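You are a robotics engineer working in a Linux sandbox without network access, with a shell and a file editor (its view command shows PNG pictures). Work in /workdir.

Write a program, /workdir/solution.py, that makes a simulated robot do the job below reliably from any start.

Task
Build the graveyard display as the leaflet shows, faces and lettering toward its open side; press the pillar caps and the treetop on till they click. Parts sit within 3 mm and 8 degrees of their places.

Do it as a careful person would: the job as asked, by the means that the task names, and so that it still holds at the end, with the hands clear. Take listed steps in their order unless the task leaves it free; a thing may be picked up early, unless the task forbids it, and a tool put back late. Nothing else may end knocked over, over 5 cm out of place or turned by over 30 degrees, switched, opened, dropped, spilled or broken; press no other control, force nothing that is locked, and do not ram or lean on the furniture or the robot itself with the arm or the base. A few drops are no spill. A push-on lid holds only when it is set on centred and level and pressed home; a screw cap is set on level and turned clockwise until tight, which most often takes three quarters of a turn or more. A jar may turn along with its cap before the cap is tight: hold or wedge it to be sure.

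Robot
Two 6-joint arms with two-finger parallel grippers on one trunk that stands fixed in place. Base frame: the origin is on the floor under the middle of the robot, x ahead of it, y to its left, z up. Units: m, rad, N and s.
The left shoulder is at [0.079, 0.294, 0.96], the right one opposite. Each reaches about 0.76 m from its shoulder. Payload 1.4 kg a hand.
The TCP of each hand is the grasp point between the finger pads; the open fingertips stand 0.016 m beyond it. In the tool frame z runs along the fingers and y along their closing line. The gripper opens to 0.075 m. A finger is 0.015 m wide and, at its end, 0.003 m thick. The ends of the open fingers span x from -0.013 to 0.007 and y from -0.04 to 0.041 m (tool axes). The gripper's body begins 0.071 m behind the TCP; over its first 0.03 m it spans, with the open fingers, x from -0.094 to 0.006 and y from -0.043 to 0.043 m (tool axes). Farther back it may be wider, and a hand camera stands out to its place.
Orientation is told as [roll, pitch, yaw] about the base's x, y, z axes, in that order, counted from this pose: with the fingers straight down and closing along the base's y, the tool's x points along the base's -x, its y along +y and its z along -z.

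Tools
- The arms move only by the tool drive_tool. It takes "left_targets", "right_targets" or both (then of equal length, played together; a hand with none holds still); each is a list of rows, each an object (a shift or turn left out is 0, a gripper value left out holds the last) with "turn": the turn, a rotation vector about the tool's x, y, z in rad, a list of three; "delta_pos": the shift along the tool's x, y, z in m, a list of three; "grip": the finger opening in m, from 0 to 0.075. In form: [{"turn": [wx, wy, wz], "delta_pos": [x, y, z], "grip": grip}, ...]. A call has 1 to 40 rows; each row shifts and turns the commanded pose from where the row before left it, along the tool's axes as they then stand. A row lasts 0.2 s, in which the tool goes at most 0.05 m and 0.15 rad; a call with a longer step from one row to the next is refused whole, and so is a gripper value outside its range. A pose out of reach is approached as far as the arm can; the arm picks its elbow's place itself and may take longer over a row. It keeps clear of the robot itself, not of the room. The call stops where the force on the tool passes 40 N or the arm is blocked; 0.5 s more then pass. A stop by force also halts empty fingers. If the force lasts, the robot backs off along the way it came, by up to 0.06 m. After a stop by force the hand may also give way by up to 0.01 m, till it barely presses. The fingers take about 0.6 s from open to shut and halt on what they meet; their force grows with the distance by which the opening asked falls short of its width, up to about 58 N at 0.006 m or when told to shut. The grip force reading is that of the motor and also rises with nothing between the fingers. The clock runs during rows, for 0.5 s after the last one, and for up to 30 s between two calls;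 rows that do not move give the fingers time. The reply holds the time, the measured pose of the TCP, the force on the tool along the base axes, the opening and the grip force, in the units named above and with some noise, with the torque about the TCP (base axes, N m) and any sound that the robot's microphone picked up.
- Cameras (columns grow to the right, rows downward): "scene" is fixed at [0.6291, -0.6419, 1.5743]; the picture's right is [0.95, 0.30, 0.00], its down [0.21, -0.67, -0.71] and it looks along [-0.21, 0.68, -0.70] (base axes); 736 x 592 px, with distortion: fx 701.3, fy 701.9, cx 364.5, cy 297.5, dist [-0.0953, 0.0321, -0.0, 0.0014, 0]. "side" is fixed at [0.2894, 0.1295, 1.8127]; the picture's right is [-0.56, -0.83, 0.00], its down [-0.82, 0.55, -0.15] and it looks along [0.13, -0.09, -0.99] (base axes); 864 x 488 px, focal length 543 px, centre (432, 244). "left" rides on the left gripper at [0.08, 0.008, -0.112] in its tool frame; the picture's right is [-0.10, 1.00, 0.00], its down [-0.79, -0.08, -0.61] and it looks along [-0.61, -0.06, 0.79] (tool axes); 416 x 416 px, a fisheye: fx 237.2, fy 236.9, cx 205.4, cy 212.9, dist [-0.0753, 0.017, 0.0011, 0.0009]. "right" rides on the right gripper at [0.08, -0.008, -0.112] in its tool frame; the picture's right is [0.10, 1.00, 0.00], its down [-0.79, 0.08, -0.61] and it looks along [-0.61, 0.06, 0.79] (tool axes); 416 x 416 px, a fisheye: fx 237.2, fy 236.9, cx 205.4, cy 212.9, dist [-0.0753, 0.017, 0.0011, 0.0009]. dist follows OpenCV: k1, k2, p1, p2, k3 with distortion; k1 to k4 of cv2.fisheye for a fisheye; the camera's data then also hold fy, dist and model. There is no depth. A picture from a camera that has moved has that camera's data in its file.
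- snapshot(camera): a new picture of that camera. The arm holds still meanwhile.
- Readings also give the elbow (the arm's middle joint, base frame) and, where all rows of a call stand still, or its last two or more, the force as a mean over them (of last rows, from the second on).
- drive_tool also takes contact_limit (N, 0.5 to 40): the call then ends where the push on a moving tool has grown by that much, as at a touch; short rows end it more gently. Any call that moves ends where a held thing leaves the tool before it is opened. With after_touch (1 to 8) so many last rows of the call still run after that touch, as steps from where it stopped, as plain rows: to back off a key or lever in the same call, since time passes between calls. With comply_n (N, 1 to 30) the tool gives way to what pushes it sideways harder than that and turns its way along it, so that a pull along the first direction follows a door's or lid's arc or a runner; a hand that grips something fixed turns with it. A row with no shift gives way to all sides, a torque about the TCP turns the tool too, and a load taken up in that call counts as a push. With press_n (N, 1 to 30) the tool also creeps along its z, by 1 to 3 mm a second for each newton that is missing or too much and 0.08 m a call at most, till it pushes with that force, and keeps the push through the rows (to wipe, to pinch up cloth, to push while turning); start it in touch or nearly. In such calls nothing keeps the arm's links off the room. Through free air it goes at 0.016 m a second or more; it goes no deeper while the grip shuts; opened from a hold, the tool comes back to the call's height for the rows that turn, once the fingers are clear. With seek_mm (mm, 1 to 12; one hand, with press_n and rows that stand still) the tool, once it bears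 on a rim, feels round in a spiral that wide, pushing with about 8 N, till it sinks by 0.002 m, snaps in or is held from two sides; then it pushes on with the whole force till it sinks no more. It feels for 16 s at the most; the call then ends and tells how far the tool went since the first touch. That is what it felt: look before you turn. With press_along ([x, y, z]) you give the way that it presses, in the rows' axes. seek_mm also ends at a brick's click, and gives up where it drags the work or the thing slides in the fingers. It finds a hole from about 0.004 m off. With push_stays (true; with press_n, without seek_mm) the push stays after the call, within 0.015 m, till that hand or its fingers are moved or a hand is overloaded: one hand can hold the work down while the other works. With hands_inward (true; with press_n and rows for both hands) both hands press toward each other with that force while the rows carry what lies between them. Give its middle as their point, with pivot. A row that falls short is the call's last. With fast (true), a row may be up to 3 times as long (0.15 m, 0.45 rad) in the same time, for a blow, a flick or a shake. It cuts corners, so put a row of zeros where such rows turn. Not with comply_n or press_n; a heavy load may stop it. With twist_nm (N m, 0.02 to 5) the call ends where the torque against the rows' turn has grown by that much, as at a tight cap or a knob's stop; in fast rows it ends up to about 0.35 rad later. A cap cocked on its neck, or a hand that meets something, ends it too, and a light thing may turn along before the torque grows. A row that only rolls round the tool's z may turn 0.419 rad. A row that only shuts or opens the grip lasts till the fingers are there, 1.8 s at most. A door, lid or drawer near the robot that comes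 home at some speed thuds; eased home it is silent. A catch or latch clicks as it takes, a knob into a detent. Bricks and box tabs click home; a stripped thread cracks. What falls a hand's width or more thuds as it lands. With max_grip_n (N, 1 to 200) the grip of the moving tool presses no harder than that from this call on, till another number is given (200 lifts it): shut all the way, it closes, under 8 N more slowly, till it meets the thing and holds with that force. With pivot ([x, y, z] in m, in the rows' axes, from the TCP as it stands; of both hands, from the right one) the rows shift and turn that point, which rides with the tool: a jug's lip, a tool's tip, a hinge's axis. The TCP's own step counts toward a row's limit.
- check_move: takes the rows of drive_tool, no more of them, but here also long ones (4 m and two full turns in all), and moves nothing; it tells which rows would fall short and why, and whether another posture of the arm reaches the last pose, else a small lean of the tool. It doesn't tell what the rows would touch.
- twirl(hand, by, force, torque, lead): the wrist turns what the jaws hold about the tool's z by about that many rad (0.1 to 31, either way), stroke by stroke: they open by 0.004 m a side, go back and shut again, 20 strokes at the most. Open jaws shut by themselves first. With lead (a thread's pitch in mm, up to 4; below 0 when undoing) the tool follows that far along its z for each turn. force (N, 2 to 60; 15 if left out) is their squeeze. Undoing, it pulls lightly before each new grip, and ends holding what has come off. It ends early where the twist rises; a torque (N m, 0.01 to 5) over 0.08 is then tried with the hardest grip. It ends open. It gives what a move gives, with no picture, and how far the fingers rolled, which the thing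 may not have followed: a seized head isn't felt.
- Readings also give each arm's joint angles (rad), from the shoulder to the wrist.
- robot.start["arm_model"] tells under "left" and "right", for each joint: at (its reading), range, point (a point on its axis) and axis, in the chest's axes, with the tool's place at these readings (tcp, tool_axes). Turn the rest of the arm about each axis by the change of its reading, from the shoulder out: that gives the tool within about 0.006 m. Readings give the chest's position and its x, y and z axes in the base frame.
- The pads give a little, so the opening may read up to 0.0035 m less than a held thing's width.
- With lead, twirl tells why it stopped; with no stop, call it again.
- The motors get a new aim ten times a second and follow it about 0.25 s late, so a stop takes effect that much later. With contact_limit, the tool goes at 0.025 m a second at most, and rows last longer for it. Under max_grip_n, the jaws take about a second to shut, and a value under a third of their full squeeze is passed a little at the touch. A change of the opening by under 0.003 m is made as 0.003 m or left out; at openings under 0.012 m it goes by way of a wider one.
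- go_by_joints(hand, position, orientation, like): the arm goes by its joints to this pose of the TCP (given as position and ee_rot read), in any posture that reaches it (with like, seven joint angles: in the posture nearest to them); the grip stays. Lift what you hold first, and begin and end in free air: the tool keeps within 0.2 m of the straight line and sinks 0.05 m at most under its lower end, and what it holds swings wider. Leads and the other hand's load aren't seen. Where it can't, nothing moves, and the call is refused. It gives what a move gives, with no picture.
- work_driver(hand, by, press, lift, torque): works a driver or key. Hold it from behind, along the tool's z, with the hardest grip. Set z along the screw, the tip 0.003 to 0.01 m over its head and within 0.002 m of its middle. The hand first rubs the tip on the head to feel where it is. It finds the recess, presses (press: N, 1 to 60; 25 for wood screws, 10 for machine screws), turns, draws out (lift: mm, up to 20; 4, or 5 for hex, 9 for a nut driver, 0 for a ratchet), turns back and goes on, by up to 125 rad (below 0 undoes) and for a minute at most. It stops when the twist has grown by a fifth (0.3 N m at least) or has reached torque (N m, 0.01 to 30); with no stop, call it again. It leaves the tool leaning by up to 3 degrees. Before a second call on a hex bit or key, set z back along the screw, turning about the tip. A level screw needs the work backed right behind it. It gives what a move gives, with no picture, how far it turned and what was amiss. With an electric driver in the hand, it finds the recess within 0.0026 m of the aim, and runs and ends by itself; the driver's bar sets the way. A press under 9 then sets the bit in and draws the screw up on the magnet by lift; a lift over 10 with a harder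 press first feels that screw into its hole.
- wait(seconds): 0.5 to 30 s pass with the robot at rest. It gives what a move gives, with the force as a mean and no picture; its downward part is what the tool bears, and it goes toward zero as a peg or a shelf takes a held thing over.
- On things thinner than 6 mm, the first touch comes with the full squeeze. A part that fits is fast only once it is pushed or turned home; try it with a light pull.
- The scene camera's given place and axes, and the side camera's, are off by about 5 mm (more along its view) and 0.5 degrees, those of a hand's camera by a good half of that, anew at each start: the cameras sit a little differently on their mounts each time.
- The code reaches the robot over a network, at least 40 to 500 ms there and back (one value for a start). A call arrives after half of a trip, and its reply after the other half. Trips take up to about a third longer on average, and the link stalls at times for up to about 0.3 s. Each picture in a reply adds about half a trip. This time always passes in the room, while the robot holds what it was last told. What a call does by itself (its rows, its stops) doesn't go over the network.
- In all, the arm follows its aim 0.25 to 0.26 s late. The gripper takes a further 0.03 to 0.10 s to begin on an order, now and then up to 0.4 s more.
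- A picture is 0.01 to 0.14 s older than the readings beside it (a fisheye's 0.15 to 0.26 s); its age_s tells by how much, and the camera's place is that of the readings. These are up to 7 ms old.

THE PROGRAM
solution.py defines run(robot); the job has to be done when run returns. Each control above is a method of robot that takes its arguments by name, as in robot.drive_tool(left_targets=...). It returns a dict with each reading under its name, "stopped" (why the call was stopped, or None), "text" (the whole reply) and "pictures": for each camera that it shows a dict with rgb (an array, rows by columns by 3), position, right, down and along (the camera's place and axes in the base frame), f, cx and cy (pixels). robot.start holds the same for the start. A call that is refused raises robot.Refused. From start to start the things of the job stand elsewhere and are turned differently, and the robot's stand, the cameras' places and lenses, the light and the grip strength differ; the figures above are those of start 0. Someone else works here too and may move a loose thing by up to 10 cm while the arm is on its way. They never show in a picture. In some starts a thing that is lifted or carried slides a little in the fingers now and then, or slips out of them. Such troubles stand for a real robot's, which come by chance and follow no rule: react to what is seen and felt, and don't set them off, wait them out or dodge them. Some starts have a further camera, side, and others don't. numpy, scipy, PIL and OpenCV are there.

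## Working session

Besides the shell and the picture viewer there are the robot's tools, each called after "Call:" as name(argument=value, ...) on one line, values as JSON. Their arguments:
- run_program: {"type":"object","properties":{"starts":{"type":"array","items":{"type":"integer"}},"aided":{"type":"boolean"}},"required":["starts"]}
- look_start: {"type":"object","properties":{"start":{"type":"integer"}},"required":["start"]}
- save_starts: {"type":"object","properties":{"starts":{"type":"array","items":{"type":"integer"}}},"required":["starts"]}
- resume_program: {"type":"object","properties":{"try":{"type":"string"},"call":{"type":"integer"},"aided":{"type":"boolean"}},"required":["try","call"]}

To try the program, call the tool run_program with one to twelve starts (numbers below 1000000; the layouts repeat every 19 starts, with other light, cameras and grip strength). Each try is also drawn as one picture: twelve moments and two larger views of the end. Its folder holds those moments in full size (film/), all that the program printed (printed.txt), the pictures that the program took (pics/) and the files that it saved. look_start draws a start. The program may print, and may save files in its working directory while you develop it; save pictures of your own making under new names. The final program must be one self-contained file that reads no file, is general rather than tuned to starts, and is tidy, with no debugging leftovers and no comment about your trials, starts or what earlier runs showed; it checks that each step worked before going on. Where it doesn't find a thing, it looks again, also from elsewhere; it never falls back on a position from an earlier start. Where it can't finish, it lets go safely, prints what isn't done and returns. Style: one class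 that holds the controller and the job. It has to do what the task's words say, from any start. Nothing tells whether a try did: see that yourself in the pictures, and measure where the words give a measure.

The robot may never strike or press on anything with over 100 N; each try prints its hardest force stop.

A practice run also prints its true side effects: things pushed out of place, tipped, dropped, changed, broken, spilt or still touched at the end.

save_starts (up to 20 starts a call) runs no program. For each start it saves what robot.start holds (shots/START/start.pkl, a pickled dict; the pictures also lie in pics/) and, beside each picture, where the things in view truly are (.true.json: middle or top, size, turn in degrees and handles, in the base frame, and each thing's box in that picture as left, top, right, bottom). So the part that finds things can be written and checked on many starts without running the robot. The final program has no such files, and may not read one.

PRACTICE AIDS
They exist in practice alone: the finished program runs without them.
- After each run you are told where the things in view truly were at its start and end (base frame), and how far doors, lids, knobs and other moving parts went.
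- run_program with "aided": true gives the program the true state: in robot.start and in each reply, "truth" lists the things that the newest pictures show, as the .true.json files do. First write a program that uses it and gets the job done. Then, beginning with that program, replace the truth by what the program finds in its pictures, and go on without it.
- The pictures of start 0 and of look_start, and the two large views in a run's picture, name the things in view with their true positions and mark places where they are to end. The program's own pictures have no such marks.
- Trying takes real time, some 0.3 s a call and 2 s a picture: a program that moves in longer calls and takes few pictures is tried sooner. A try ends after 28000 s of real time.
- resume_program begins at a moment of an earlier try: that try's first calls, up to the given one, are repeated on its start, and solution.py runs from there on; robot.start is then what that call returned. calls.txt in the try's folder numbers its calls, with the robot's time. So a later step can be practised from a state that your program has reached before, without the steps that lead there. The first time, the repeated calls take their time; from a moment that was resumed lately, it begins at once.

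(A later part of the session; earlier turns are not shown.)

```bash
cd /workdir && cat src/e_core.py
```

```text
# ---------------------------------------------------------------- the controller and the job

class Builder:
    """Builds the graveyard display. One filter estimates the arms' flaws and the places of all things."""

    def __init__(self, robot):
        self.robot = robot
        self.covariance = np.zeros((0, 0))
        self.frames = []
        self.seated = {}
        self.reserved = []
        self.mirages = []
        self.clicks = self.drags = 0
        self.busy = None
        self.surveyed = self.doubtful = False
        self.audited = set()
        self.chance = np.random.default_rng(0)
        self.arms = [self.add_arm("left", 1), self.add_arm("right", -1)]
        self.things = [self.add_thing(KINDS[name]) for name in ("rack", "stand", "leaflet", "plinth")]
        self.rack, self.stand, self.leaflet, self.plinth = self.things
        self.parts = [self.add_thing(seat.kind) for seat in SEATS]
        self.things += self.parts
        self.read(robot.start)

    # ------------------------------------------------------------ estimation

    def add_state(self, covariance):
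        first = len(self.covariance)
        self.covariance = block_diag(self.covariance, covariance)
        return slice(first, len(self.covariance))

    def add_frame(self, parent, place, spreads):
        frame = Record(slot=self.add_state(np.diag(np.square(spreads))), parent=parent, place=place)
        self.frames.append(frame)
        return frame

    def add_arm(self, name, side):
        start = self.robot.start
        angles = np.array(start[name + "_joint angles"])[JOINT_READINGS]
        arm = Record(slot=self.add_state(np.diag(FLAW_SPREADS ** 2)), name=name, side=side, flaws=FLAW_MEANS.copy(),
                     angles=angles, way=np.zeros(6), bias=np.zeros(3), held=None, pinch=None, parked=False,
                     lags=LAG_MEANS.copy(), doubt=np.diag(np.r_[np.zeros(6), LAG_SPREADS] ** 2), surprise=0,
                     lens=make_lens(start["pictures"][name]), table=None)
        self.rebase(arm, angles, 3)
        arm.root = self.add_frame(None, nudged(arm_root(side), np.array([0, 0, 0, 0, -0.011, 0])),
                                  [1 * MM, 1 * MM, 3 * MM, 0.007, 0.007, 0.001])
        arm.camera = self.add_frame(arm, CAMERA_MOUNTS[side], [3.5 * MM, 3.5 * MM, 4.5 * MM, 0.005, 0.005, 0.005])
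        return arm

    def add_thing(self, kind):
        thing = self.add_frame(None, np.eye(4), np.zeros(6))
        thing.kind, thing.shape, thing.lost, thing.faced, thing.fast = kind, kind.shape, True, False, False
        thing.failures, thing.setbacks, thing.searches, thing.signs = 0, 0, 0, np.zeros(len(FACE_SPINS))
        return thing

    def locate(self, frame):
        """The pose of a frame (of an arm: its tool) in the room, and how it depends on the filter's state."""
        if frame is None:
            return np.eye(4), np.zeros((6, len(self.covariance)))
        if hasattr(frame, "angles"):
            table = flaw_table(frame.side, frame.angles, frame.way)
            joints = arm_frames(frame.side, frame.angles + table @ frame.flaws)
            parent, local, own = frame.root, joints[6], arm_jacobian(frame.side, joints) @ table
        else:
            parent, local, own = frame.parent, frame.place, np.eye(6)
        base, jacobian = self.locate(parent)
        place = base @ local
        jacobian = lever(place[:3, 3] - base[:3, 3]) @ jacobian
        jacobian[:, frame.slot] = both(base[:3, :3]) @ own
        return place, jacobian

    def where(self, frame):
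        return self.locate(frame)[0]

    def relate(self, origin, frame):
        """Like locate, but as seen from another frame."""
        base, base_jacobian = self.locate(origin)
        place, jacobian = self.locate(frame)
        return (inverse(base) @ place,
                both(base[:3, :3].T) @ (jacobian - lever(place[:3, 3] - base[:3, 3]) @ base_jacobian))

    def attach(self, thing, parent):
        thing.place, jacobian = self.relate(parent, thing)
        thing.parent = parent
        self.covariance[thing.slot] = jacobian @ self.covariance
        self.covariance[:, thing.slot] = self.covariance @ jacobian.T

    def loosen(self, thing, spreads, about=None):
        """Allow that a thing has moved by so much (mm and degrees), turning about a point in its parent's frame."""
        back = lever(np.zeros(3) if about is None else thing.place[:3, 3] - about)
        spreads = np.multiply(spreads, UNITS) * (RACK_PLAY if thing.parent is self.rack else 1)
        self.covariance[thing.slot, thing.slot] += back @ np.diag(spreads ** 2) @ back.T

    def reset(self, thing, parent, place, spreads, about=None):
        thing.parent, thing.place, thing.lost = parent, place, False
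        self.covariance[thing.slot] = self.covariance[:, thing.slot] = 0
        self.loosen(thing, spreads, about)

    def fuse(self, sightings):
        """Take in sightings: each gives evidence on the pose of a frame as seen from its origin."""
        information = block_diag(*[s.information for s in sightings])
        total = np.zeros(len(self.covariance))
        for _ in range(3):
            relations = [self.relate(s.origin, s.frame) for s in sightings]
            jacobian = np.vstack([r[1] for r in relations])
            pull = np.concatenate([s.pull + s.information @ difference(s.place, r[0])
                                   for s, r in zip(sightings, relations)])
            shared = self.covariance @ jacobian.T
            gain = shared @ np.linalg.inv(np.eye(len(pull)) + information @ jacobian @ shared)
            step = gain @ (pull + information @ jacobian @ total) - total
            total += step
            for arm in self.arms:
                arm.flaws += step[arm.slot]
            for frame in self.frames:
                frame.place = nudged(frame.place, step[frame.slot])
            if np.abs(step).max() < 0.003:
                break
        self.covariance -= gain @ information @ shared.T
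        self.covariance = (self.covariance + self.covariance.T) / 2

    # ------------------------------------------------------------ readings and motion

    def read(self, reply):
        self.clicks += "snap" in reply.get("text", "")
        for arm in self.arms:
            name = arm.name + "_"
            angles = np.array(reply[name + "joint angles"])[JOINT_READINGS]
            arm.position = np.array(reply[name + "position"]) - arm_root(arm.side)[:3, 3]
            frames = arm_frames(arm.side, angles)
            slope = arm_jacobian(arm.side, frames)[:3]
            angles = angles + slope.T @ np.linalg.solve(slope @ slope.T + 0.01 * np.eye(3),
                                                        arm.position - arm.bias - frames[6, :3, 3])
            change = angles - arm.angles
            if np.abs(change).max() > 0.003 or norm(slope @ change) > 0.4 * MM:
                arm.way = np.clip(arm.way + change / JOINT_PLAY * (np.abs(change) > 0.001), -1, 1)
                arm.angles = angles
                self.wander(arm, np.exp(-norm(change) / 0.6))
            arm.gap = reply[name + "finger_gap"]
            arm.squeeze = reply[name + "grip_force"]
            arm.force = np.array(reply.get(name + "mean force") or reply[name + "ft_force"])

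    def wander(self, arm, kept):
        own = slice(arm.slot.start, arm.slot.start + 6)
        arm.flaws[:6] *= kept
        self.covariance[own] *= kept
        self.covariance[:, own] *= kept
        self.covariance[own, own] += np.diag((1 - kept * kept) * FLAW_SPREADS[:6] ** 2)

    def readings_for(self, arm, tool):
        """The joint readings at which the tool truly has this pose, coming from where it is."""
        q = solve_arm(arm.side, inverse(arm.root.place) @ tool)[0]
        way = np.clip(arm.way + (q - self.posture(arm)) / 0.002, -1, 1)
        return q - flaw_table(arm.side, q - arm.flaws[6:12], way) @ arm.flaws

    @staticmethod
    def rebase(arm, command, doubt):
        """Take it that the robot holds this command, give or take so many times its usual noise."""
        arm.command, arm.aim = command, arm_frames(arm.side, command)[6]
        back = lever(-arm.aim[:3, 3])
        arm.doubt[:6] = arm.doubt[:, :6] = 0
        arm.doubt[:6, :6] = doubt ** 2 * back @ AIM_NOISE @ back.T

    def send(self, arm, commands, grip=None, **options):
        """Drive through commanded joint angles, one row each, setting the fingers halfway. Rows count to four decimals only."""
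        rows, aim = [], arm.aim
        for q in commands:
            step = inverse(aim) @ arm_frames(arm.side, q)[6]
            shift, spin = step[:3, 3].round(4), turn_vector(step[:3, :3]).round(4)
            rows.append({"delta_pos": shift.tolist(), "turn": spin.tolist()})
            aim = aim @ pose(shift, turn(spin))
        if grip is not None:
            rows[len(rows) // 2]["grip"] = float(grip)
        reply = self.robot.drive_tool(**{arm.name + "_targets": rows}, **options)
        arm.command, arm.aim = commands[-1], aim
        self.read(reply)
        self.note("reply", reply)
        reply["cut short"] = bool(reply["stopped"]) or "out of reach" in reply["text"]
        if reply["cut short"]:
            self.rebase(arm, arm.angles + arm.way * JOINT_LAG * (not reply["stopped"]), 12)
        if arm.held and "left the tool" in reply["text"]:
            self.read(self.robot.wait(seconds=1))
            if arm.gap < 1.2 * MM:
                self.drop(arm)
        return reply

    def drop(self, arm):
        thing, arm.held = arm.held, None
        self.attach(thing, None)
        self.lose(thing)
        raise RuntimeError(f"the {thing.kind.name} has slipped out of the fingers")

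    def follow(self, arm, path, rest=0, free=True, **options):
        """Move along joint readings, one row each, leading each joint by its friction."""
        commands, way, reached = [], np.zeros(6), [arm.angles]
        for i, q in enumerate(path):
            ahead = path[min(i + 2, len(path) - 1)] - reached[-1]
            way = np.where(np.abs(ahead) > 0.0015, np.sign(ahead), way)
            reached.append(np.where(way * (q - reached[-1]) > 0, q, reached[-1]))
            commands.append(q + lag_table(arm.side, q, way) @ arm.lags)
        commands = self.paced(arm, commands) + commands[-1:] * rest
        for first in range(0, len(commands), 40):
            if self.send(arm, commands[first:first + 40], **options)["cut short"]:
                return
        if free and len(path) + rest > 3:
            self.learn_lags(arm, way, way * (reached[-1] - reached[-8:][0]) > 0.004)

    def learn_lags(self, arm, way, sliding):
        """From where a free move ends, correct the joints' lags and the pose that the robot is taken to aim at."""
        frames = arm_frames(arm.side, arm.angles)
        slope, table = arm_jacobian(arm.side, frames), lag_table(arm.side, arm.angles, way)
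        effect = np.hstack([-lever(frames[6, :3, 3]), slope @ table])
        error = difference(arm.aim, frames[6]) - slope @ table @ arm.lags
        noise = slope @ np.diag((np.where(sliding, 0.15, 0.7) * JOINT_LAG + 0.001) ** 2) @ slope.T + AIM_NOISE
        surprise = error @ np.linalg.solve(effect @ arm.doubt @ effect.T + noise, error)
        if min(surprise, arm.surprise) > 20:
            self.rebase(arm, arm.command, 12)
        spread = effect @ arm.doubt @ effect.T + noise
        gain = arm.doubt @ effect.T @ np.linalg.inv(spread) * min(1.0, 12 / (error @ np.linalg.solve(spread, error)))
        step = gain @ error
        self.note("lag", error, surprise, arm)
        arm.aim, arm.lags = pose(step[:3], turn(step[3:6])) @ arm.aim, arm.lags + step[6:]
        arm.command, arm.surprise = solve_arm(arm.side, arm.aim)[0], surprise
        arm.doubt -= gain @ effect @ arm.doubt
        arm.doubt[:6, :6] += 0.002 * AIM_NOISE

    @staticmethod
    def paced(arm, commands):
        """The commands, with others put in where a step is too long for a row."""
        out = [arm.command]
        for q in commands:
            start = out[-1]
            for count in range(1, 99):
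                between = np.linspace(start, q, count + 1)
                poses = [arm_frames(arm.side, b)[6] for b in between]
                steps = np.array([difference(a, b) for a, b in zip(poses, poses[1:])])
                if np.linalg.norm(steps[:, :3], axis=1).max() < 0.045 and np.linalg.norm(steps[:, 3:], axis=1).max() < 0.14:
                    break
            out += list(between[1:])
        return out[1:]

    def glide(self, arm, tool, rows=4, rest=0, **options):
        """Move the tool to a pose in a straight line, easing in."""
        start = self.where(arm)
        step = difference(tool, start)
        shares = np.sin(np.linspace(0, np.pi / 2, rows + 1)[1:])
        self.follow(arm, [self.readings_for(arm, nudged(start, k * step)) for k in shares], rest, **options)

    def land(self, arm, tool, point, lift, rest=1):
        """Come down on a pose from a little off it, turning about a point on the way.

        Every joint then moves enough, to the very end, for its friction to act alike each time."""
        goal = solve_arm(arm.side, inverse(arm.root.place) @ tool)[0]
        axes = joint_axes(arm.side, arm.root.place @ arm_frames(arm.side, goal))[3:]
        ways = np.array([[shifted(turned_about(tool, point, share * 1.8 * DEG * np.dot(signs, axes)), share * lift)
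                          for signs in product((-1, 1), repeat=3)] for share in (1, 1 / 3)])
        postures, strain = self.strain(arm, ways)
        late = 3 * (postures[1] - goal)
        moving = np.minimum(np.minimum(np.abs(late), (postures[0] - goal) * np.sign(late)) / JOINT_LAG, 3)
        if self.where(arm)[2, 3] < tool[2, 3] + 3 * MM:
            self.glide(arm, shifted(self.where(arm), 0.7 * lift), 2, free=False)
        self.glide(arm, ways[0, np.argmax(moving.min(1) + moving[:, 1:4].min(1) - 0.3 * np.minimum(strain[0], 50))], 3, free=False)
        self.glide(arm, tool, 8, rest, free=False)

    def press(self, arm, angles, force, point):
        """Command what makes the joints' springs push with this force at a point of the tool."""
        frames = arm.root.place @ arm_frames(arm.side, self.posture(arm))
        torques = (lever(point - frames[6, :3, 3]) @ arm_jacobian(arm.side, frames))[:3].T @ force
        goal = angles + torques / JOINT_STIFFNESS
        return self.send(arm, self.paced(arm, np.linspace(arm.command, goal, 4)[1:]) + [goal] * 2)

    def set_grip(self, arm, gap, **options):
        return self.send(arm, [arm.command], grip=gap, **options)

    # ------------------------------------------------------------ seeing

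    def snapshot(self, arm):
        picture = self.robot.snapshot(camera=arm.name)["pictures"][arm.name]
        tool = inverse(arm_root(arm.side)) @ given_pose(picture) @ inverse(CAMERA_MOUNTS[arm.side])
        arm.angles, arm.bias = solve_arm(arm.side, tool)[0], arm.position - tool[:3, 3]
        view = self.blank_view(arm, self.where(arm.camera), arm.gap - 0.5 * MM * bool(arm.held))
        view.image = picture["rgb"].astype(np.float32)
        if arm.table is None:
            arm.table = table_tone(view.image, view.usable)
        view.table, view.traits = arm.table, traits_of(view.image, arm.table)
        view.bare = likeness(view.traits, 0).astype(np.float32)
        return view

    @staticmethod
    def blank_view(arm, camera, gap):
        lens, tool = arm.lens, inverse(arm.camera.place)
        palm = draw(lens, [Record(shape=PALM, place=tool)], (0, 0, lens.width, lens.height), False)[1][0]
        return Record(arm=arm, lens=lens, pose=camera, hand=Record(shape=hand_shape(arm.side, gap), place=tool, prior=None),
                      usable=lens.usable & (cv2.dilate((palm > 0).astype(np.uint8), np.ones((15, 15))) == 0))

    def scene(self, view, without=()):
        """The hand and all known bodies, in the camera's frame."""
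        bodies = [(thing.shape, self.where(thing)) for thing in self.things if not thing.lost and thing not in without]
        bodies += [(BEAM, np.eye(4))] + ([(OPEN_TABLE, np.eye(4))] if self.rack.lost else [(BENCH, self.where(self.rack))])
        return [view.hand] + [Record(shape=shape, place=inverse(view.pose) @ place) for shape, place in bodies]

    def study_hand(self, view):
        """Find how the camera sits on the hand from the fingers in its picture."""
        arm, place = view.arm, view.hand.place
        hand = Record(shape=view.hand.shape, place=place, prior=(place, np.diag(np.array([0.004] * 3 + [0.005] * 3) ** -2)),
                      roughness=lambda _: np.diag(np.array([0.5 * MM] * 3 + [0.003] * 3) ** 2))
        match(view, [hand], (40, 150, 390, 370), [5, 5, 4, 3, 2, 2, 1, 1, 0, 0, 0])
        self.fuse([sighting(arm.camera, arm, **vars(hand.evidence))])
        view.hand.place = inverse(arm.camera.place)

    def fit(self, view, thing):
        """Fit one thing's model to a view, starting from what the filter expects."""
        arm, lens = view.arm, view.lens
        expected, spread = self.foresee(arm.camera, thing)
        values, vectors = np.linalg.eigh(spread)
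        steps, place = (vectors * np.sqrt(values)).T, expected
        doubt = max(np.abs(to_pixels(lens, apply(nudged(place, step), thing.shape.frame))
                           - to_pixels(lens, apply(place, thing.shape.frame))).mean() for step in steps)
        if doubt > 3.5 and not (thing is arm.held and thing.kind.name == "fence"):
            steps = steps @ (both(view.pose[:3, :3]) @ lever(place[:3, :3] @ thing.shape.middle)).T
            place = inverse(view.pose) @ climb([view], thing.kind.dots, (view.pose @ place)[None], steps, self.chance, 90)[0]
            doubt = 2 + 0.05 * doubt
        box = pixel_box(lens, apply(place, thing.shape.frame), 8 + 4 * doubt)
        if box is None:
            return None
        riders = [other for other in self.things if other.parent is thing and not other.lost]
        body = Record(shape=model(thing.shape.solids + [part for other in riders for part in moved(other.shape.solids, other.place)]),
                      place=place, prior=(expected, np.linalg.inv(2 * spread)), roughness=lambda place: model_spread(thing, place))
        copy = match(view, [body] + self.backdrop(view, box, [thing] + riders), box,
                     [level for level in (6, 4, 4, 3, 2, 2, 1.5) if level < 2.5 * doubt] + [1, 0.5, 0, 0])
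        mine = (copy.spread.get(1, 0) > 0.3) & view.usable[box[1]:box[3], box[0]:box[2]]
        if mine.sum() < 30:
            return None
        found = sighting(arm.camera, thing, **vars(body.evidence))
        gain, covered, _ = support([view], thing.kind.dots, (view.pose @ body.place)[None])[:, 0]
        found.copy, found.backing = copy, 1.0 if thing is arm.held else gain / (covered + 1)
        found.misfit = float(np.mean(np.log1p(copy.misfit[mine] / 6)))
        found.surprise = self.surprise(found)
        return found

    def backdrop(self, view, box, without):
        """The hand, and as one body all other known things that reach into a box of the view."""
        solids = []
        for thing in self.things:
            if thing not in without and not thing.lost:
                seen = inverse(view.pose) @ self.where(thing)
                if pixel_box(view.lens, apply(seen, thing.shape.frame), 0, box):
                    solids += moved(thing.shape.solids, seen)
        return [view.hand] + ([Record(shape=model(solids), place=np.eye(4), prior=None)] if solids else [])

    def foresee(self, camera, thing):
        """The pose in which a camera should see a thing, and its spread."""
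        expected, jacobian = self.relate(camera, thing)
        return expected, jacobian @ self.covariance @ jacobian.T + np.diag(np.array([0.3 * MM] * 3 + [0.003] * 3) ** 2)

    def surprise(self, found):
        """By how many spreads a sighting is off what the filter expects."""
        expected, spread = self.foresee(found.origin, found.frame)
        step = difference(found.place, expected)
        return float(np.sqrt(step @ np.linalg.solve(spread, step)))

    def unsettle(self, arm, found):
        """Put what is surprising in a sighting down to a passing flaw of the arm, so that it leaves no lasting mark."""
        wandering = arm.slot.start + np.arange(6)
        for times in (1, 2, 4, 8, 16, 32):
            if self.surprise(found) > 4.5:
                self.covariance[wandering, wandering] += (times * FLAW_SPREADS[:6]) ** 2

    def track(self, view, thing, slack, about=None):
        """Update a thing's pose from a view, allowing for a move by the slack if need be. Tells whether it is there."""
        view.pose = self.where(view.arm.camera)
        expect(view, self.scene(view, [thing] if thing in self.parts and thing.parent is None else self.parts + [thing]))
        found = self.fit(view, thing)
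        amiss = found and (found.misfit > 0.8 or found.surprise > 4.5 or found.backing < -0.1)
        if amiss or found and thing in self.parts and found.backing < 0.25 * thing.kind.vivid:
            first, known = found, self.covariance.copy()
            self.loosen(thing, slack, about)
            found = self.fit(view, thing)
            if not amiss and not (found and found.backing > first.backing + 0.15):
                found, self.covariance = first, known
        if found and found.surprise > 5.5 and np.any(slack):
            self.loosen(thing, np.multiply(slack, found.surprise / 2), about)
            found = self.fit(view, thing)
        self.note("track", view, thing, found)
        if not found or found.backing < -0.1 or found.misfit > (0.9 if found.surprise < 5.5 else 0.3):
            return False
        self.unsettle(view.arm, found)
        self.fuse([found])
        view.pose = self.where(view.arm.camera)
        return True

    def in_sight(self, view, thing):
        """How many pixels of a thing the view should show, as last expected."""
        return 0 if thing.lost else support([view], thing.kind.dots, self.where(thing)[None])[1, 0]

    def in_plain_sight(self, view, thing):
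        """Whether the view should show a fair part of a thing, not hidden by other parts."""
        expect(view, self.scene(view, [thing]))
        shown = self.in_sight(view, thing)
        expect(view, self.scene(view, self.parts))
        return shown > max(150, 0.6 * self.in_sight(view, thing))

    def screened(self, view, thing):
        """Whether other things hide most of what the hand leaves to be seen of a thing."""
        expect(view, [view.hand])
        unhindered = self.in_sight(view, thing)
        expect(view, self.scene(view, [thing]))
        return self.in_sight(view, thing) < 0.4 * unhindered

    def notice_gaps(self, view):
        """Count loose parts as lost, and the display as in doubt, if the view shows the bare ground in their places."""
        expect(view, self.scene(view, self.parts))
        for thing in self.parts:
            if not thing.lost and not thing.fast and thing.parent not in self.arms:
                gain, covered, _ = support([view], thing.kind.dots, self.where(thing)[None])[:, 0]
                if gain < -0.62 * covered - 15 and self.in_plain_sight(view, thing):
                    self.note("gap", thing, gain, covered)
                    if thing in self.seated.values():
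                        self.doubtful = True
                    else:
                        self.lose(thing)

    def lose(self, thing):
        thing.lost, thing.faced, thing.fast, thing.searches, thing.signs = True, False, False, 0, np.zeros(len(FACE_SPINS))
        self.unseat(thing)

    def unseat(self, thing):
        self.seated = {name: other for name, other in self.seated.items() if other is not thing}

    def note(self, *what):
        pass
```

```bash
cd /workdir && cat src/g_plan.py
```

```text
    # ------------------------------------------------------------ planning

    def obstacles(self, without=()):
        """All that an arm must keep clear of, but for the table's top and the other arm.

        The more often the task in hand has failed, the closer the hand may come; it may even brush the kit's own parts."""
        leeway = min(self.busy.failures if self.busy else 0, 5) * 0.5 * MM
        out, margin = [make_obstacle(BEAM, np.eye(4), 0.01 - 4 * leeway)], max(5 * MM - 6 * leeway, 0)
        if not self.rack.lost:
            out.append(make_obstacle(FURNITURE, self.where(self.rack), margin))
        return out + [make_obstacle(thing.kind.bulk, self.where(thing), margin if thing is self.leaflet else -leeway)
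                      for thing in self.things if thing not in without and not thing.lost]

    def other(self, arm):
        return self.arms[arm is self.arms[0]]

    def arm_obstacle(self, arm, posture, gap, margin):
        middles, radii = self.arm_balls(arm, posture[None], gap, False)
        corners = middles[:, 0].T[:, None] + radii[:, None, None] * np.vstack([np.eye(3), -np.eye(3)])
        return make_obstacle(model([solid(corners.reshape(-1, 3) / MM, "hand")]), np.eye(4), margin)

    @staticmethod
    def posture(arm):
        return arm.angles + flaw_table(arm.side, arm.angles, arm.way) @ arm.flaws

    @staticmethod
    def arm_balls(arm, postures, gap, fine, load=None):
        frames = arm.root.place @ arm_frames(arm.side, postures)
        groups = LINK_BALLS + [(6, hand_balls([arm.side], gap, fine))]
        if load is not None:
            groups.append((6, np.c_[load, np.zeros(len(load))]))
        return (np.concatenate([carried(frames[:, link], balls) for link, balls in groups], 2),
                np.concatenate([balls[:, 3] for _, balls in groups]).astype(np.float32))

    def room_for(self, arm, postures, gap, obstacles, fine=True, load=None, horizon=0.012):
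        """The room that the arm has in each posture. The fingertips may come closer to the table than to things."""
        middles, radii = self.arm_balls(arm, postures, gap, fine, load)
        heights = middles[2] - radii - TABLE
        over_table = np.where((radii > 0) | (not fine), heights, np.minimum(3 * heights + MM, heights + 6 * MM)).min(1)
        from_root = (np.hypot(*(middles[:2, :, 13:] - arm.root.place[:2, 3, None, None])) - radii[13:] - 0.085).min(1)
        return np.min([over_table, from_root, clearance(middles, radii + WRIST_SWAY * fine * (radii > 0.03), obstacles, horizon)], 0)

    @staticmethod
    def strain(arm, tools):
        """Postures for tool poses, and a cost that grows without bound toward the ends of the arm's range."""
        postures, spare = solve_arm(arm.side, inverse(arm.root.place) @ tools)
        margin = np.minimum(postures - JOINT_LOW - np.maximum(arm.flaws[6:12], 0),
                            JOINT_HIGH - postures + np.minimum(arm.flaws[6:12], 0)).min(-1)
        with np.errstate(divide="ignore"):
            slack = np.maximum(spare - 0.3 * MM, 0)
            return postures, 0.05 / np.maximum(margin - 0.03, 0) + 0.08 / np.sqrt(slack) + (7 * MM / (slack + MM)) ** 2

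    def stance(self, thing):
        """The pose by which a thing is taken: a panel that leans in the rack counts as upright under its top."""
        place = self.where(thing)
        return turned_about(place, apply(place, Z * 0.039), least_turn(place[:3, 2], Z)) if thing.parent is self.rack else place

    def grasps_for(self, thing):
        grasps, arm = grasp_table(thing.kind), thing.parent
        return with_hold(grasps, inverse(thing.place), arm.gap + MM, arm.pinch) if arm in self.arms else grasps

    def odd_grasps(self, thing):
        """The usual pinches, and more that are made up from random attitudes in which the hand gets to the thing."""
        place, chance, count, kind, usual = self.stance(thing), self.chance, 20000, thing.kind, grasp_table(thing.kind)
        families = [([tool] * 2, width, spot) for tool, width, spot in zip(usual.tools[:, 0], usual.widths, usual.spots)]
        obstacles, tools = self.obstacles([thing]), np.tile(np.eye(4), (count, 1, 1))
        pinches = list(product(kind.pinches, pad_spots(kind)[::2]))
        for arm, level in product(self.arms, (False, True)):
            outward = place[:3, 3] - arm.root.place[:3, 3]
            if level:
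                angles = chance.normal((0, -1.28, 0), (0.2, 0.08, 0.15), (count, 3))
            else:
                angles = np.c_[chance.normal(size=count) * chance.choice([0.3, 1.3], count), -chance.uniform(-0.3, 1.5, count),
                               chance.uniform(-2, 2, count) * chance.choice([0.3, 1], count)]
            angles[:, 0] += np.arctan2(outward[1], outward[0])
            tools[:, :3, :3] = place[:3, :3].T @ Rotation.from_euler("ZYZ", angles).as_matrix() @ DOWNWARD
            for (middle, yaw, width), spot in product(kind.tips, [PAD_EDGE]) if level else pinches:
                middle, gaps = np.multiply(middle, MM), np.full(count, width * MM + OPENING)
                tools[:, :3, 3] = middle - tools[:, :3, :3] @ spot
                lines = settled_lines(kind, yaw, tools[:, :3, 1])
                postures, strain = self.strain(arm, place @ tools)
                kept = np.flatnonzero((np.sum(lines * tools[:, :3, 1], 1) > np.cos((14 if kind.rights or level else 38) * DEG))
                                      & ((tools[:, 2, 0] < -0.85) | (not level)) & (strain < 30)
                                      & (lowest_of_hand(place @ tools, gaps) > TABLE))[:700]
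                if len(kept):
                    for k in kept[self.room_for(arm, postures[kept], gaps[0], obstacles, False) > MM][:400 // len(kind.pinches)]:
                        settled = turned_about(tools[k], middle, least_turn(tools[k, :3, 1], lines[k]))
                        families.append(([settled, tools[k].copy()], width * MM, spot))
        return make_grasps(kind, families)

    def make_station(self, grasps, place, care=1.0, extra=0.0, source=False, seat=None):
        """A pose at which a thing is taken up or put down, with hopeful costs of all grasps of both arms there."""
        tools = place @ grasps.tools
        slant = np.abs((place @ grasps.held)[..., 2, 1]) * ~(source & (grasps.widths[:, None] < 5 * MM))
        hopeful = (slant < (0.3 if seat and not source else 0.65)) & (tools[..., 2, 2] < -0.15) & (source | ~grasps.leaning)
        tools = tools[hopeful]
        shared = ((grasps.costs + extra + 12 * slant)[hopeful] + care * 2.5 * (1 + tools[:, 2, 2])
                  + np.where(lowest_of_hand(tools, grasps.openings[hopeful]) < TABLE, np.inf, 0))
        if seat and not source:
            shared += 5 * (tools[:, 2] @ CAMERA_MOUNTS[1][:, 3] + seat.depth + 0.007 < TABLE + LOW_VIEW)
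        if seat and seat.name == "treetop" and not source:
            shared += 5 * (np.linalg.norm(tools[:, :2] @ CAMERA_MOUNTS[1][:, 3] - place[:2, 3], axis=1) < 0.025)
        if seat and seat.kind.name == "cap" and not source:
            overhang = np.linalg.norm(tools[:, :2] @ (-0.044, 0, -0.24, 1) - place[:2, 3], axis=1)
            shared += np.where(overhang < 0.08, (overhang / 0.06) ** 4, np.inf)
        costs = np.full((2,) + hopeful.shape, np.inf, np.float32)
        for row, arm in zip(costs, self.arms):
            row[hopeful] = shared + care * self.strain(arm, tools)[1]
        return Record(place=place, costs=costs, checked=np.isinf(costs), best=costs.min(2), settles=None, seat=seat,
                      rise=max(STAND_OFF, seat.depth + HOVER) if seat else STAND_OFF)

    def source_station(self, thing, grasps):
        """The station at which a thing is now. After failures chance has a say in the grasp."""
        seat = next((seat for seat in SEATS if seat.kind is thing.kind and self.occupant(seat) is thing), None)
        whims = self.chance.exponential(0.6 * thing.failures, (len(grasps.costs), 1))
        station = self.make_station(grasps, self.stance(thing), 0.5, whims, True, seat)
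        for index, arm in enumerate(self.arms):
            if arm.held is thing:
                station.costs[:], station.checked[:] = np.inf, True
                station.costs[index, 0, 0] = 0
                station.best = station.costs.min(2)
        return station

    def check_station(self, station, grasps, index, beyond, obstacles):
        """Replace the most promising hopeful costs of one arm at a station by true ones."""
        arm = self.arms[index]
        promise = np.where(station.checked[index], np.inf, station.costs[index] + beyond[:, None]).ravel()
        chosen = np.argsort(promise)[:40]
        families, variants = np.unravel_index(chosen[np.isfinite(promise[chosen])], grasps.costs.shape)
        for opening in np.unique(grasps.openings[families, variants]):
            at = tuple(k[grasps.openings[families, variants] == opening] for k in (families, variants))
            ways = approaches(station.place @ grasps.tools[at], station.rise)
            postures, strain = self.strain(arm, ways)
            room = self.room_for(arm, postures.reshape(-1, 6), opening, obstacles).reshape(len(ways), -1).min(0)
            with np.errstate(divide="ignore"):
                station.costs[index][at] += 3 * MM / np.maximum(room - 0.7 * MM, 0) - 0.26 + 0.2 * (strain.max(0) - strain[0])
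            station.checked[index][at] = True
        station.best = station.costs.min(2)

    def free_spots(self, thing, obstacles):
        """Roomy spots on the table: one near each arm and one between them."""
        grid = np.stack(np.meshgrid(np.arange(-0.08, 0.48, 0.01), np.arange(-0.205, 0.05, 0.01), [0.008]), -1)
        points = apply(self.where(self.rack), grid.reshape(-1, 3))
        room = clearance(points.T[..., None], np.zeros(1), obstacles + self.reserved, 0.07) - thing.shape.radius
        spots = []
        for wish in ((0.42, 0.2), (0.42, -0.2), (0.38, 0.0)):
            score = np.where(room > 0.008, room - 0.2 * np.linalg.norm(points[:, :2] - wish, axis=1), -np.inf)
            for spot in spots:
                score[np.linalg.norm(points[:, :2] - spot, axis=1) < 0.05] = -np.inf
            if np.isfinite(score.max()):
                spots.append(points[score.argmax(), :2])
        return spots

    def fence_stopovers(self, thing, grasps, obstacles):
        """Free slots of the rack and, for a fence that lies, the table and ledges where the fingers get at both its faces."""
        places = [(self.seat_pose(slot), slot) for slot in SLOTS if slot.kind is thing.kind and not self.occupant(slot)]
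        if lean_of(self.where(thing)) > 20 * DEG:
            lying = [self.where(holder) @ ledge for holder in (self.rack, self.stand) for ledge in ledges(holder.shape)]
            lying += [resting(thing.shape, rot_z(yaw * DEG) @ rot_x(90 * DEG), x, y)
                      for x, y in self.free_spots(thing, obstacles) for yaw in range(0, 360, 45)]
            room = clearance(carried(pose(Z * 5 * MM) @ lying, thing.kind.points), np.zeros(len(thing.kind.points)), obstacles)
            places += [(place, None) for place, free in zip(lying, room > 2 * MM) if free]
        stations = [self.make_station(grasps, place, 1.0 if slot else 0.5, seat=slot) for place, slot in places]
        for station in stations:
            station.settles = self.make_station(grasps, station.place, 0.5, source=True, seat=station.seat)
        return stations

    def stopovers(self, thing, grasps, obstacles):
        """Stations where the thing can be set down and taken anew."""
        kind, stations = thing.kind, []
        if kind.name == "fence":
            return self.fence_stopovers(thing, grasps, obstacles)
        now, held = self.where(thing)[2, :3], thing.parent in self.arms
        ups = [Z] + (kind.rests[1:] if held or now[2] < -0.5 else [now] if now[2] < 0.9 else [])
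        for x, y in self.free_spots(thing, obstacles):
            for up in ups:
                for yaw in np.arange(0, 360 / kind.turns if up is Z else 360, 30) * DEG:
                    place = resting(thing.shape, rot_z(yaw) @ turn(least_turn(up, Z)), x, y)
                    stations.append(self.make_station(grasps, place, 0.5, 3.0 * (kind.name == "cross") if up is Z else 0.5))
                if up is Z and now[2] < 0.5 and kind.rights:
                    upright = stations[-1]
                    for yaw in np.arange(0, 360, 30) * DEG:
                        for lean in np.array([X, Y][:1 if kind.turns == ROUND else 2]) * kind.rights * DEG:
                            stations.append(self.make_station(grasps, resting(thing.shape, rot_z(yaw) @ turn(lean), x, y), 0.5, 1.0))
                            stations[-1].settles = upright
        return stations

    def plan(self, things, goals=None, seat=None, ignored=()):
        """The first move of the cheapest way to bring one of the things to a goal pose or else to any free spot."""
        moves = []
        for indirect, odd, enough in ((False, False, 7), (True, False, 14), (True, True, 0)):
            for thing in things:
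                if odd and thing.parent in self.arms:
                    continue
                grasps = self.odd_grasps(thing) if odd else self.grasps_for(thing)
                stops = self.stopovers(thing, grasps, self.obstacles([thing])) if indirect or goals is None else []
                ends = stops if goals is None else [self.make_station(grasps, goal, seat=seat) for goal in goals]
                move = ends and self.cheapest(grasps, self.source_station(thing, grasps), stops * indirect, ends,
                                              self.obstacles([thing, *ignored]))
                if move:
                    move.thing = thing
                    moves.append(move)
            if min((move.cost for move in moves), default=np.inf) < enough + 7 * (goals is None):
                break
        return min(moves, key=lambda move: move.cost, default=None)

    def make_room(self, things, goals, seat):
        """A move that takes a loose part out of the way of the hand that is to fetch one of the things."""
        ends = np.array([self.where(things[0])] + ([self.seat_pose(seat)] if seat else []))[:, :3, 3]
        loose = [thing for thing in self.parts if not thing.lost and thing not in [*things, *self.seated.values()]]
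        loose.sort(key=lambda thing: np.linalg.norm(ends - self.where(thing)[:3, 3], axis=1).min())
        for count in (1, 2, 4, 8):
            move = self.plan(things, goals, seat, loose[:count])
            if move:
                postures = self.strain(move.arm, approaches(np.array([self.stance(move.thing) @ move.grasp, move.tool]), move.lift))[0]
                blockers = [thing for thing in loose[:count] if self.room_for(move.arm, postures.reshape(-1, 6), move.opening, [
                    make_obstacle(thing.kind.bulk, self.where(thing))]).min() < 2 * MM]
                self.reserved += [self.arm_obstacle(move.arm, posture, move.opening, 0.01) for posture in postures[0]]
                return self.plan(blockers) if blockers else move
        return None

    def any_way_down(self, thing):
        """A move that lays a held thing on the table in whatever attitude leaves it least far to fall."""
        arm, obstacles, count, moves = thing.parent, self.obstacles([thing]), 6000, []
        tools, gaps = np.tile(np.eye(4), (count, 1, 1)), np.full(count, arm.gap + OPENING)
        tools[:, :3, :3] = Rotation.random(count, random_state=self.chance).as_matrix()
        places = tools @ thing.place
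        lowest = np.minimum((places[:, 2, :3] @ thing.shape.corners.T).min(1) + places[:, 2, 3], lowest_of_hand(tools, gaps) - 2 * MM)
        middles = places[:, :3] @ np.r_[thing.shape.middle, 1]
        for x, y in self.free_spots(thing, obstacles):
            tools[:, :3, 3] = np.c_[x - middles[:, 0], y - middles[:, 1], TABLE - lowest]
            postures, strain = self.strain(arm, approaches(tools, STAND_OFF))
            costs = strain.max(0) + 200 * (middles[:, 2] - lowest) + 2 * tools[:, 2, 2]
            for k in np.argsort(costs)[:30]:
                if np.isfinite(costs[k]) and self.room_for(arm, postures[:, k], gaps[0], obstacles).min() > 2 * MM:
                    moves.append(Record(arm=arm, thing=thing, cost=costs[k], seat=None, tool=tools[k].copy(), width=arm.gap,
                                        held=inverse(thing.place)))
        return min(moves, key=lambda move: move.cost, default=None)

    def raking(self, thing):
        """A move that slides a lying panel nearer, or into the open, with the shut fingertips hooked behind one of its edges."""
        place, obstacles, chance, count, moves = self.where(thing), self.obstacles([thing]), self.chance, 600, []
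        points, middle = apply(place, thing.kind.points), apply(place, thing.shape.middle)
        own, tools = [make_obstacle(thing.kind.bulk, place)], np.tile(np.eye(4), (count, 1, 1))
        for arm, edge in product(self.arms, np.array([(62.5, 0, 0), (-62.5, 0, 0), (0, 0, 22), (0, 0, -22)]) * MM):
            outward, spoke = (middle - arm.root.place[:3, 3]) * [1, 1, 0], place[:3, :3] @ edge
            shift = -RAKE * spoke * [1, 1, 0] / max(norm(spoke[:2]), MM)
            angles = chance.uniform((-0.8, -1.1, -np.pi), (0.8, 0, np.pi), (count, 3)) + X * np.arctan2(outward[1], outward[0])
            tools[:, :3, :3] = Rotation.from_euler("ZYZ", angles).as_matrix() @ DOWNWARD
            tools[:, :3, 3] = middle + spoke - 8 * MM * shift / RAKE - tools[:, :3, :3] @ FINGERTIPS
            tools[:, 2, 3] += np.abs(tools[:, 2, :2]) @ (5.5 * MM, 2.7 * MM) - MM
            postures, strain = self.strain(arm, np.concatenate([approaches(tools, STAND_OFF), [pose(shift + Z * 2 * MM) @ tools]]))
            blocked = -clearance((points + Z * 2 * MM + np.outer([0.3, 1], shift)[:, None]).transpose(2, 0, 1), np.zeros(len(points)),
                                 obstacles, 0.005).sum()
            costs = 0.3 * strain.max(0) + 60 * norm(outward + shift) + 300 * blocked + chance.exponential(0.2 * thing.failures)
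            costs[lowest_of_hand(tools, np.zeros(count)) < TABLE] = np.inf
            for k in np.argsort(costs)[:100]:
                if np.isfinite(costs[k]) and self.room_for(arm, postures[:1, k], 0, own)[0] > 1.5 * MM:
                    if self.room_for(arm, postures[:, k], 0, obstacles).min() > 0.5 * MM:
                        moves.append(Record(arm=arm, grasp=inverse(place) @ shifted(tools[k], Z * 4 * MM), opening=0, shift=shift,
                                            cost=costs[k]))
                        break
        return min(moves, key=lambda move: move.cost, default=None)

    def cheapest(self, grasps, source, stops, ends, obstacles):
        for _ in range(60):
            layers = [(ends, np.zeros(len(ends)))]
            onward = [np.min([end.best for end in ends], 0)]
            for _ in range(3 if stops else 0):
                layers.append((stops, np.array([((stop.settles or stop).best + onward[-1]).min() + 2 for stop in stops])))
                onward.append(np.min([stop.best + value for stop, value in zip(*layers[-1])], 0))
            totals = [(source.best + cost).min() for cost in onward]
            if not np.isfinite(min(totals)):
                return None
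            station, moves, sure = source, [], True
            for level in range(int(np.argmin(totals)), -1, -1):
                index, family = np.unravel_index((station.best + onward[level]).argmin(), station.best.shape)
                stations, values = layers[level]
                target = stations[np.argmin([other.best[index, family] for other in stations] + values)]
                taking, putting = (s.costs[index, family].argmin() for s in (station, target))
                move = make_move(self.arms[index], grasps, family, taking)
                move.cost, move.lift, move.seat = min(totals), station.rise, target.seat
                move.tool = target.place @ grasps.tools[family, putting]
                moves.append(move)
                for one, variant, beyond in ((station, taking, onward[level]), (target, putting, station.best)):
                    if not one.checked[index, family, variant]:
                        sure = False
                        self.check_station(one, grasps, index, beyond[index], obstacles)
                station = target.settles or target
            if sure:
                return moves[0]
        return None

    def waypoints(self, arm, ends):
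        """Random postures to pass through between two others, with the hand drawn back, up and in."""
        share, lift, fold = self.chance.random((3, 130, 1))
        nodes = ends[0] + np.clip(2 * share - 0.5, 0, 1) * (ends[1] - ends[0])
        tools = arm_frames(arm.side, nodes[:60])[:, 6]
        inward = -tools[:, :3, 3] * [1, 1, 0] / np.linalg.norm(tools[:, :2, 3], axis=1, keepdims=True)
        back, rise, drawn = self.chance.random((3, 60, 1)) ** 2
        tools[:, :3, 3] += 0.14 * rise * Z + 0.16 * drawn * inward - 0.06 * back * tools[:, :3, 2]
        nodes += lift ** 2 * [0, -0.9, 0, 0, 0, 0] + (1.3 * fold - 0.3) * lift * [0, -0.4, 0.9, -0.6, 0, 0]
        nodes[:60] = solve_arm(arm.side, tools)[0]
        nodes[100:] += self.chance.normal(size=(30, 6)) * [0.2, 0.1, 0.1, 0.3, 0.3, 0.4]
        return np.clip(nodes, JOINT_LOW + 0.12, JOINT_HIGH - 0.12)

    def route(self, arm, goal, gap, strictness):
        """Postures that lead to the goal posture clear of everything, or None."""
        ends, other = np.array([self.posture(arm), goal]), self.other(arm)
        obstacles = self.obstacles([arm.held]) + [self.arm_obstacle(other, self.posture(other), other.gap, 0.03)]
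        load = apply(arm.held.place, arm.held.kind.points) if arm.held else None
        weights = np.array([0.5, 0.5, 0.4, 0.25, 0.2, 0.08])

        def room_at(postures, late):
            """The room in each posture, with the fingers as they are now or, late on the way, as they are to be."""
            room = np.zeros(len(postures))
            for chosen, width in ((~late, arm.gap), (late, gap)):
                if chosen.any():
                    room[chosen] = self.room_for(arm, postures[chosen], width, obstacles, False, load, 0.03)
            return room

        def lack(postures):
            """How much of the wanted room each posture lacks; no end of it where there is too little."""
            distances = np.linalg.norm((postures[:, None] - ends) * weights, axis=-1)
            wanted = np.minimum(0.028, (at_ends + 0.35 * distances).min(1))
            room = room_at(postures, distances[:, 1] < distances[:, 0])
            return np.where(room < np.minimum(strictness * wanted, wanted) - 2.5 * MM, 100, np.maximum(wanted - room, 0))

        at_ends = room_at(ends, np.array([False, True]))
        nodes = self.waypoints(arm, ends)
        nodes = np.vstack([ends, nodes[lack(nodes) < 0.03 * (1 - strictness)]])
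        lengths = np.linalg.norm((nodes[:, None] - nodes) * weights, axis=-1)
        costs, unchecked = lengths + 0.04, np.ones(lengths.shape, bool)
        for tries in range(100):
            total, before = shortest_path(costs + 0.01 * tries * unchecked, indices=1, return_predecessors=True)
            if total[0] > 100:
                return None
            path = [0]
            while path[-1] != 1:
                path.append(before[path[-1]])
            legs = [leg for leg in zip(path, path[1:]) if unchecked[leg]]
            if not legs:
                return nodes[path]
            for a, b in legs:
                postures = np.linspace(nodes[a], nodes[b], int(lengths[a, b] / 0.012) + 2)
                costs[a, b] = costs[b, a] = costs[a, b] + 15 * lack(postures).max()
                unchecked[a, b] = unchecked[b, a] = False
        return None
```

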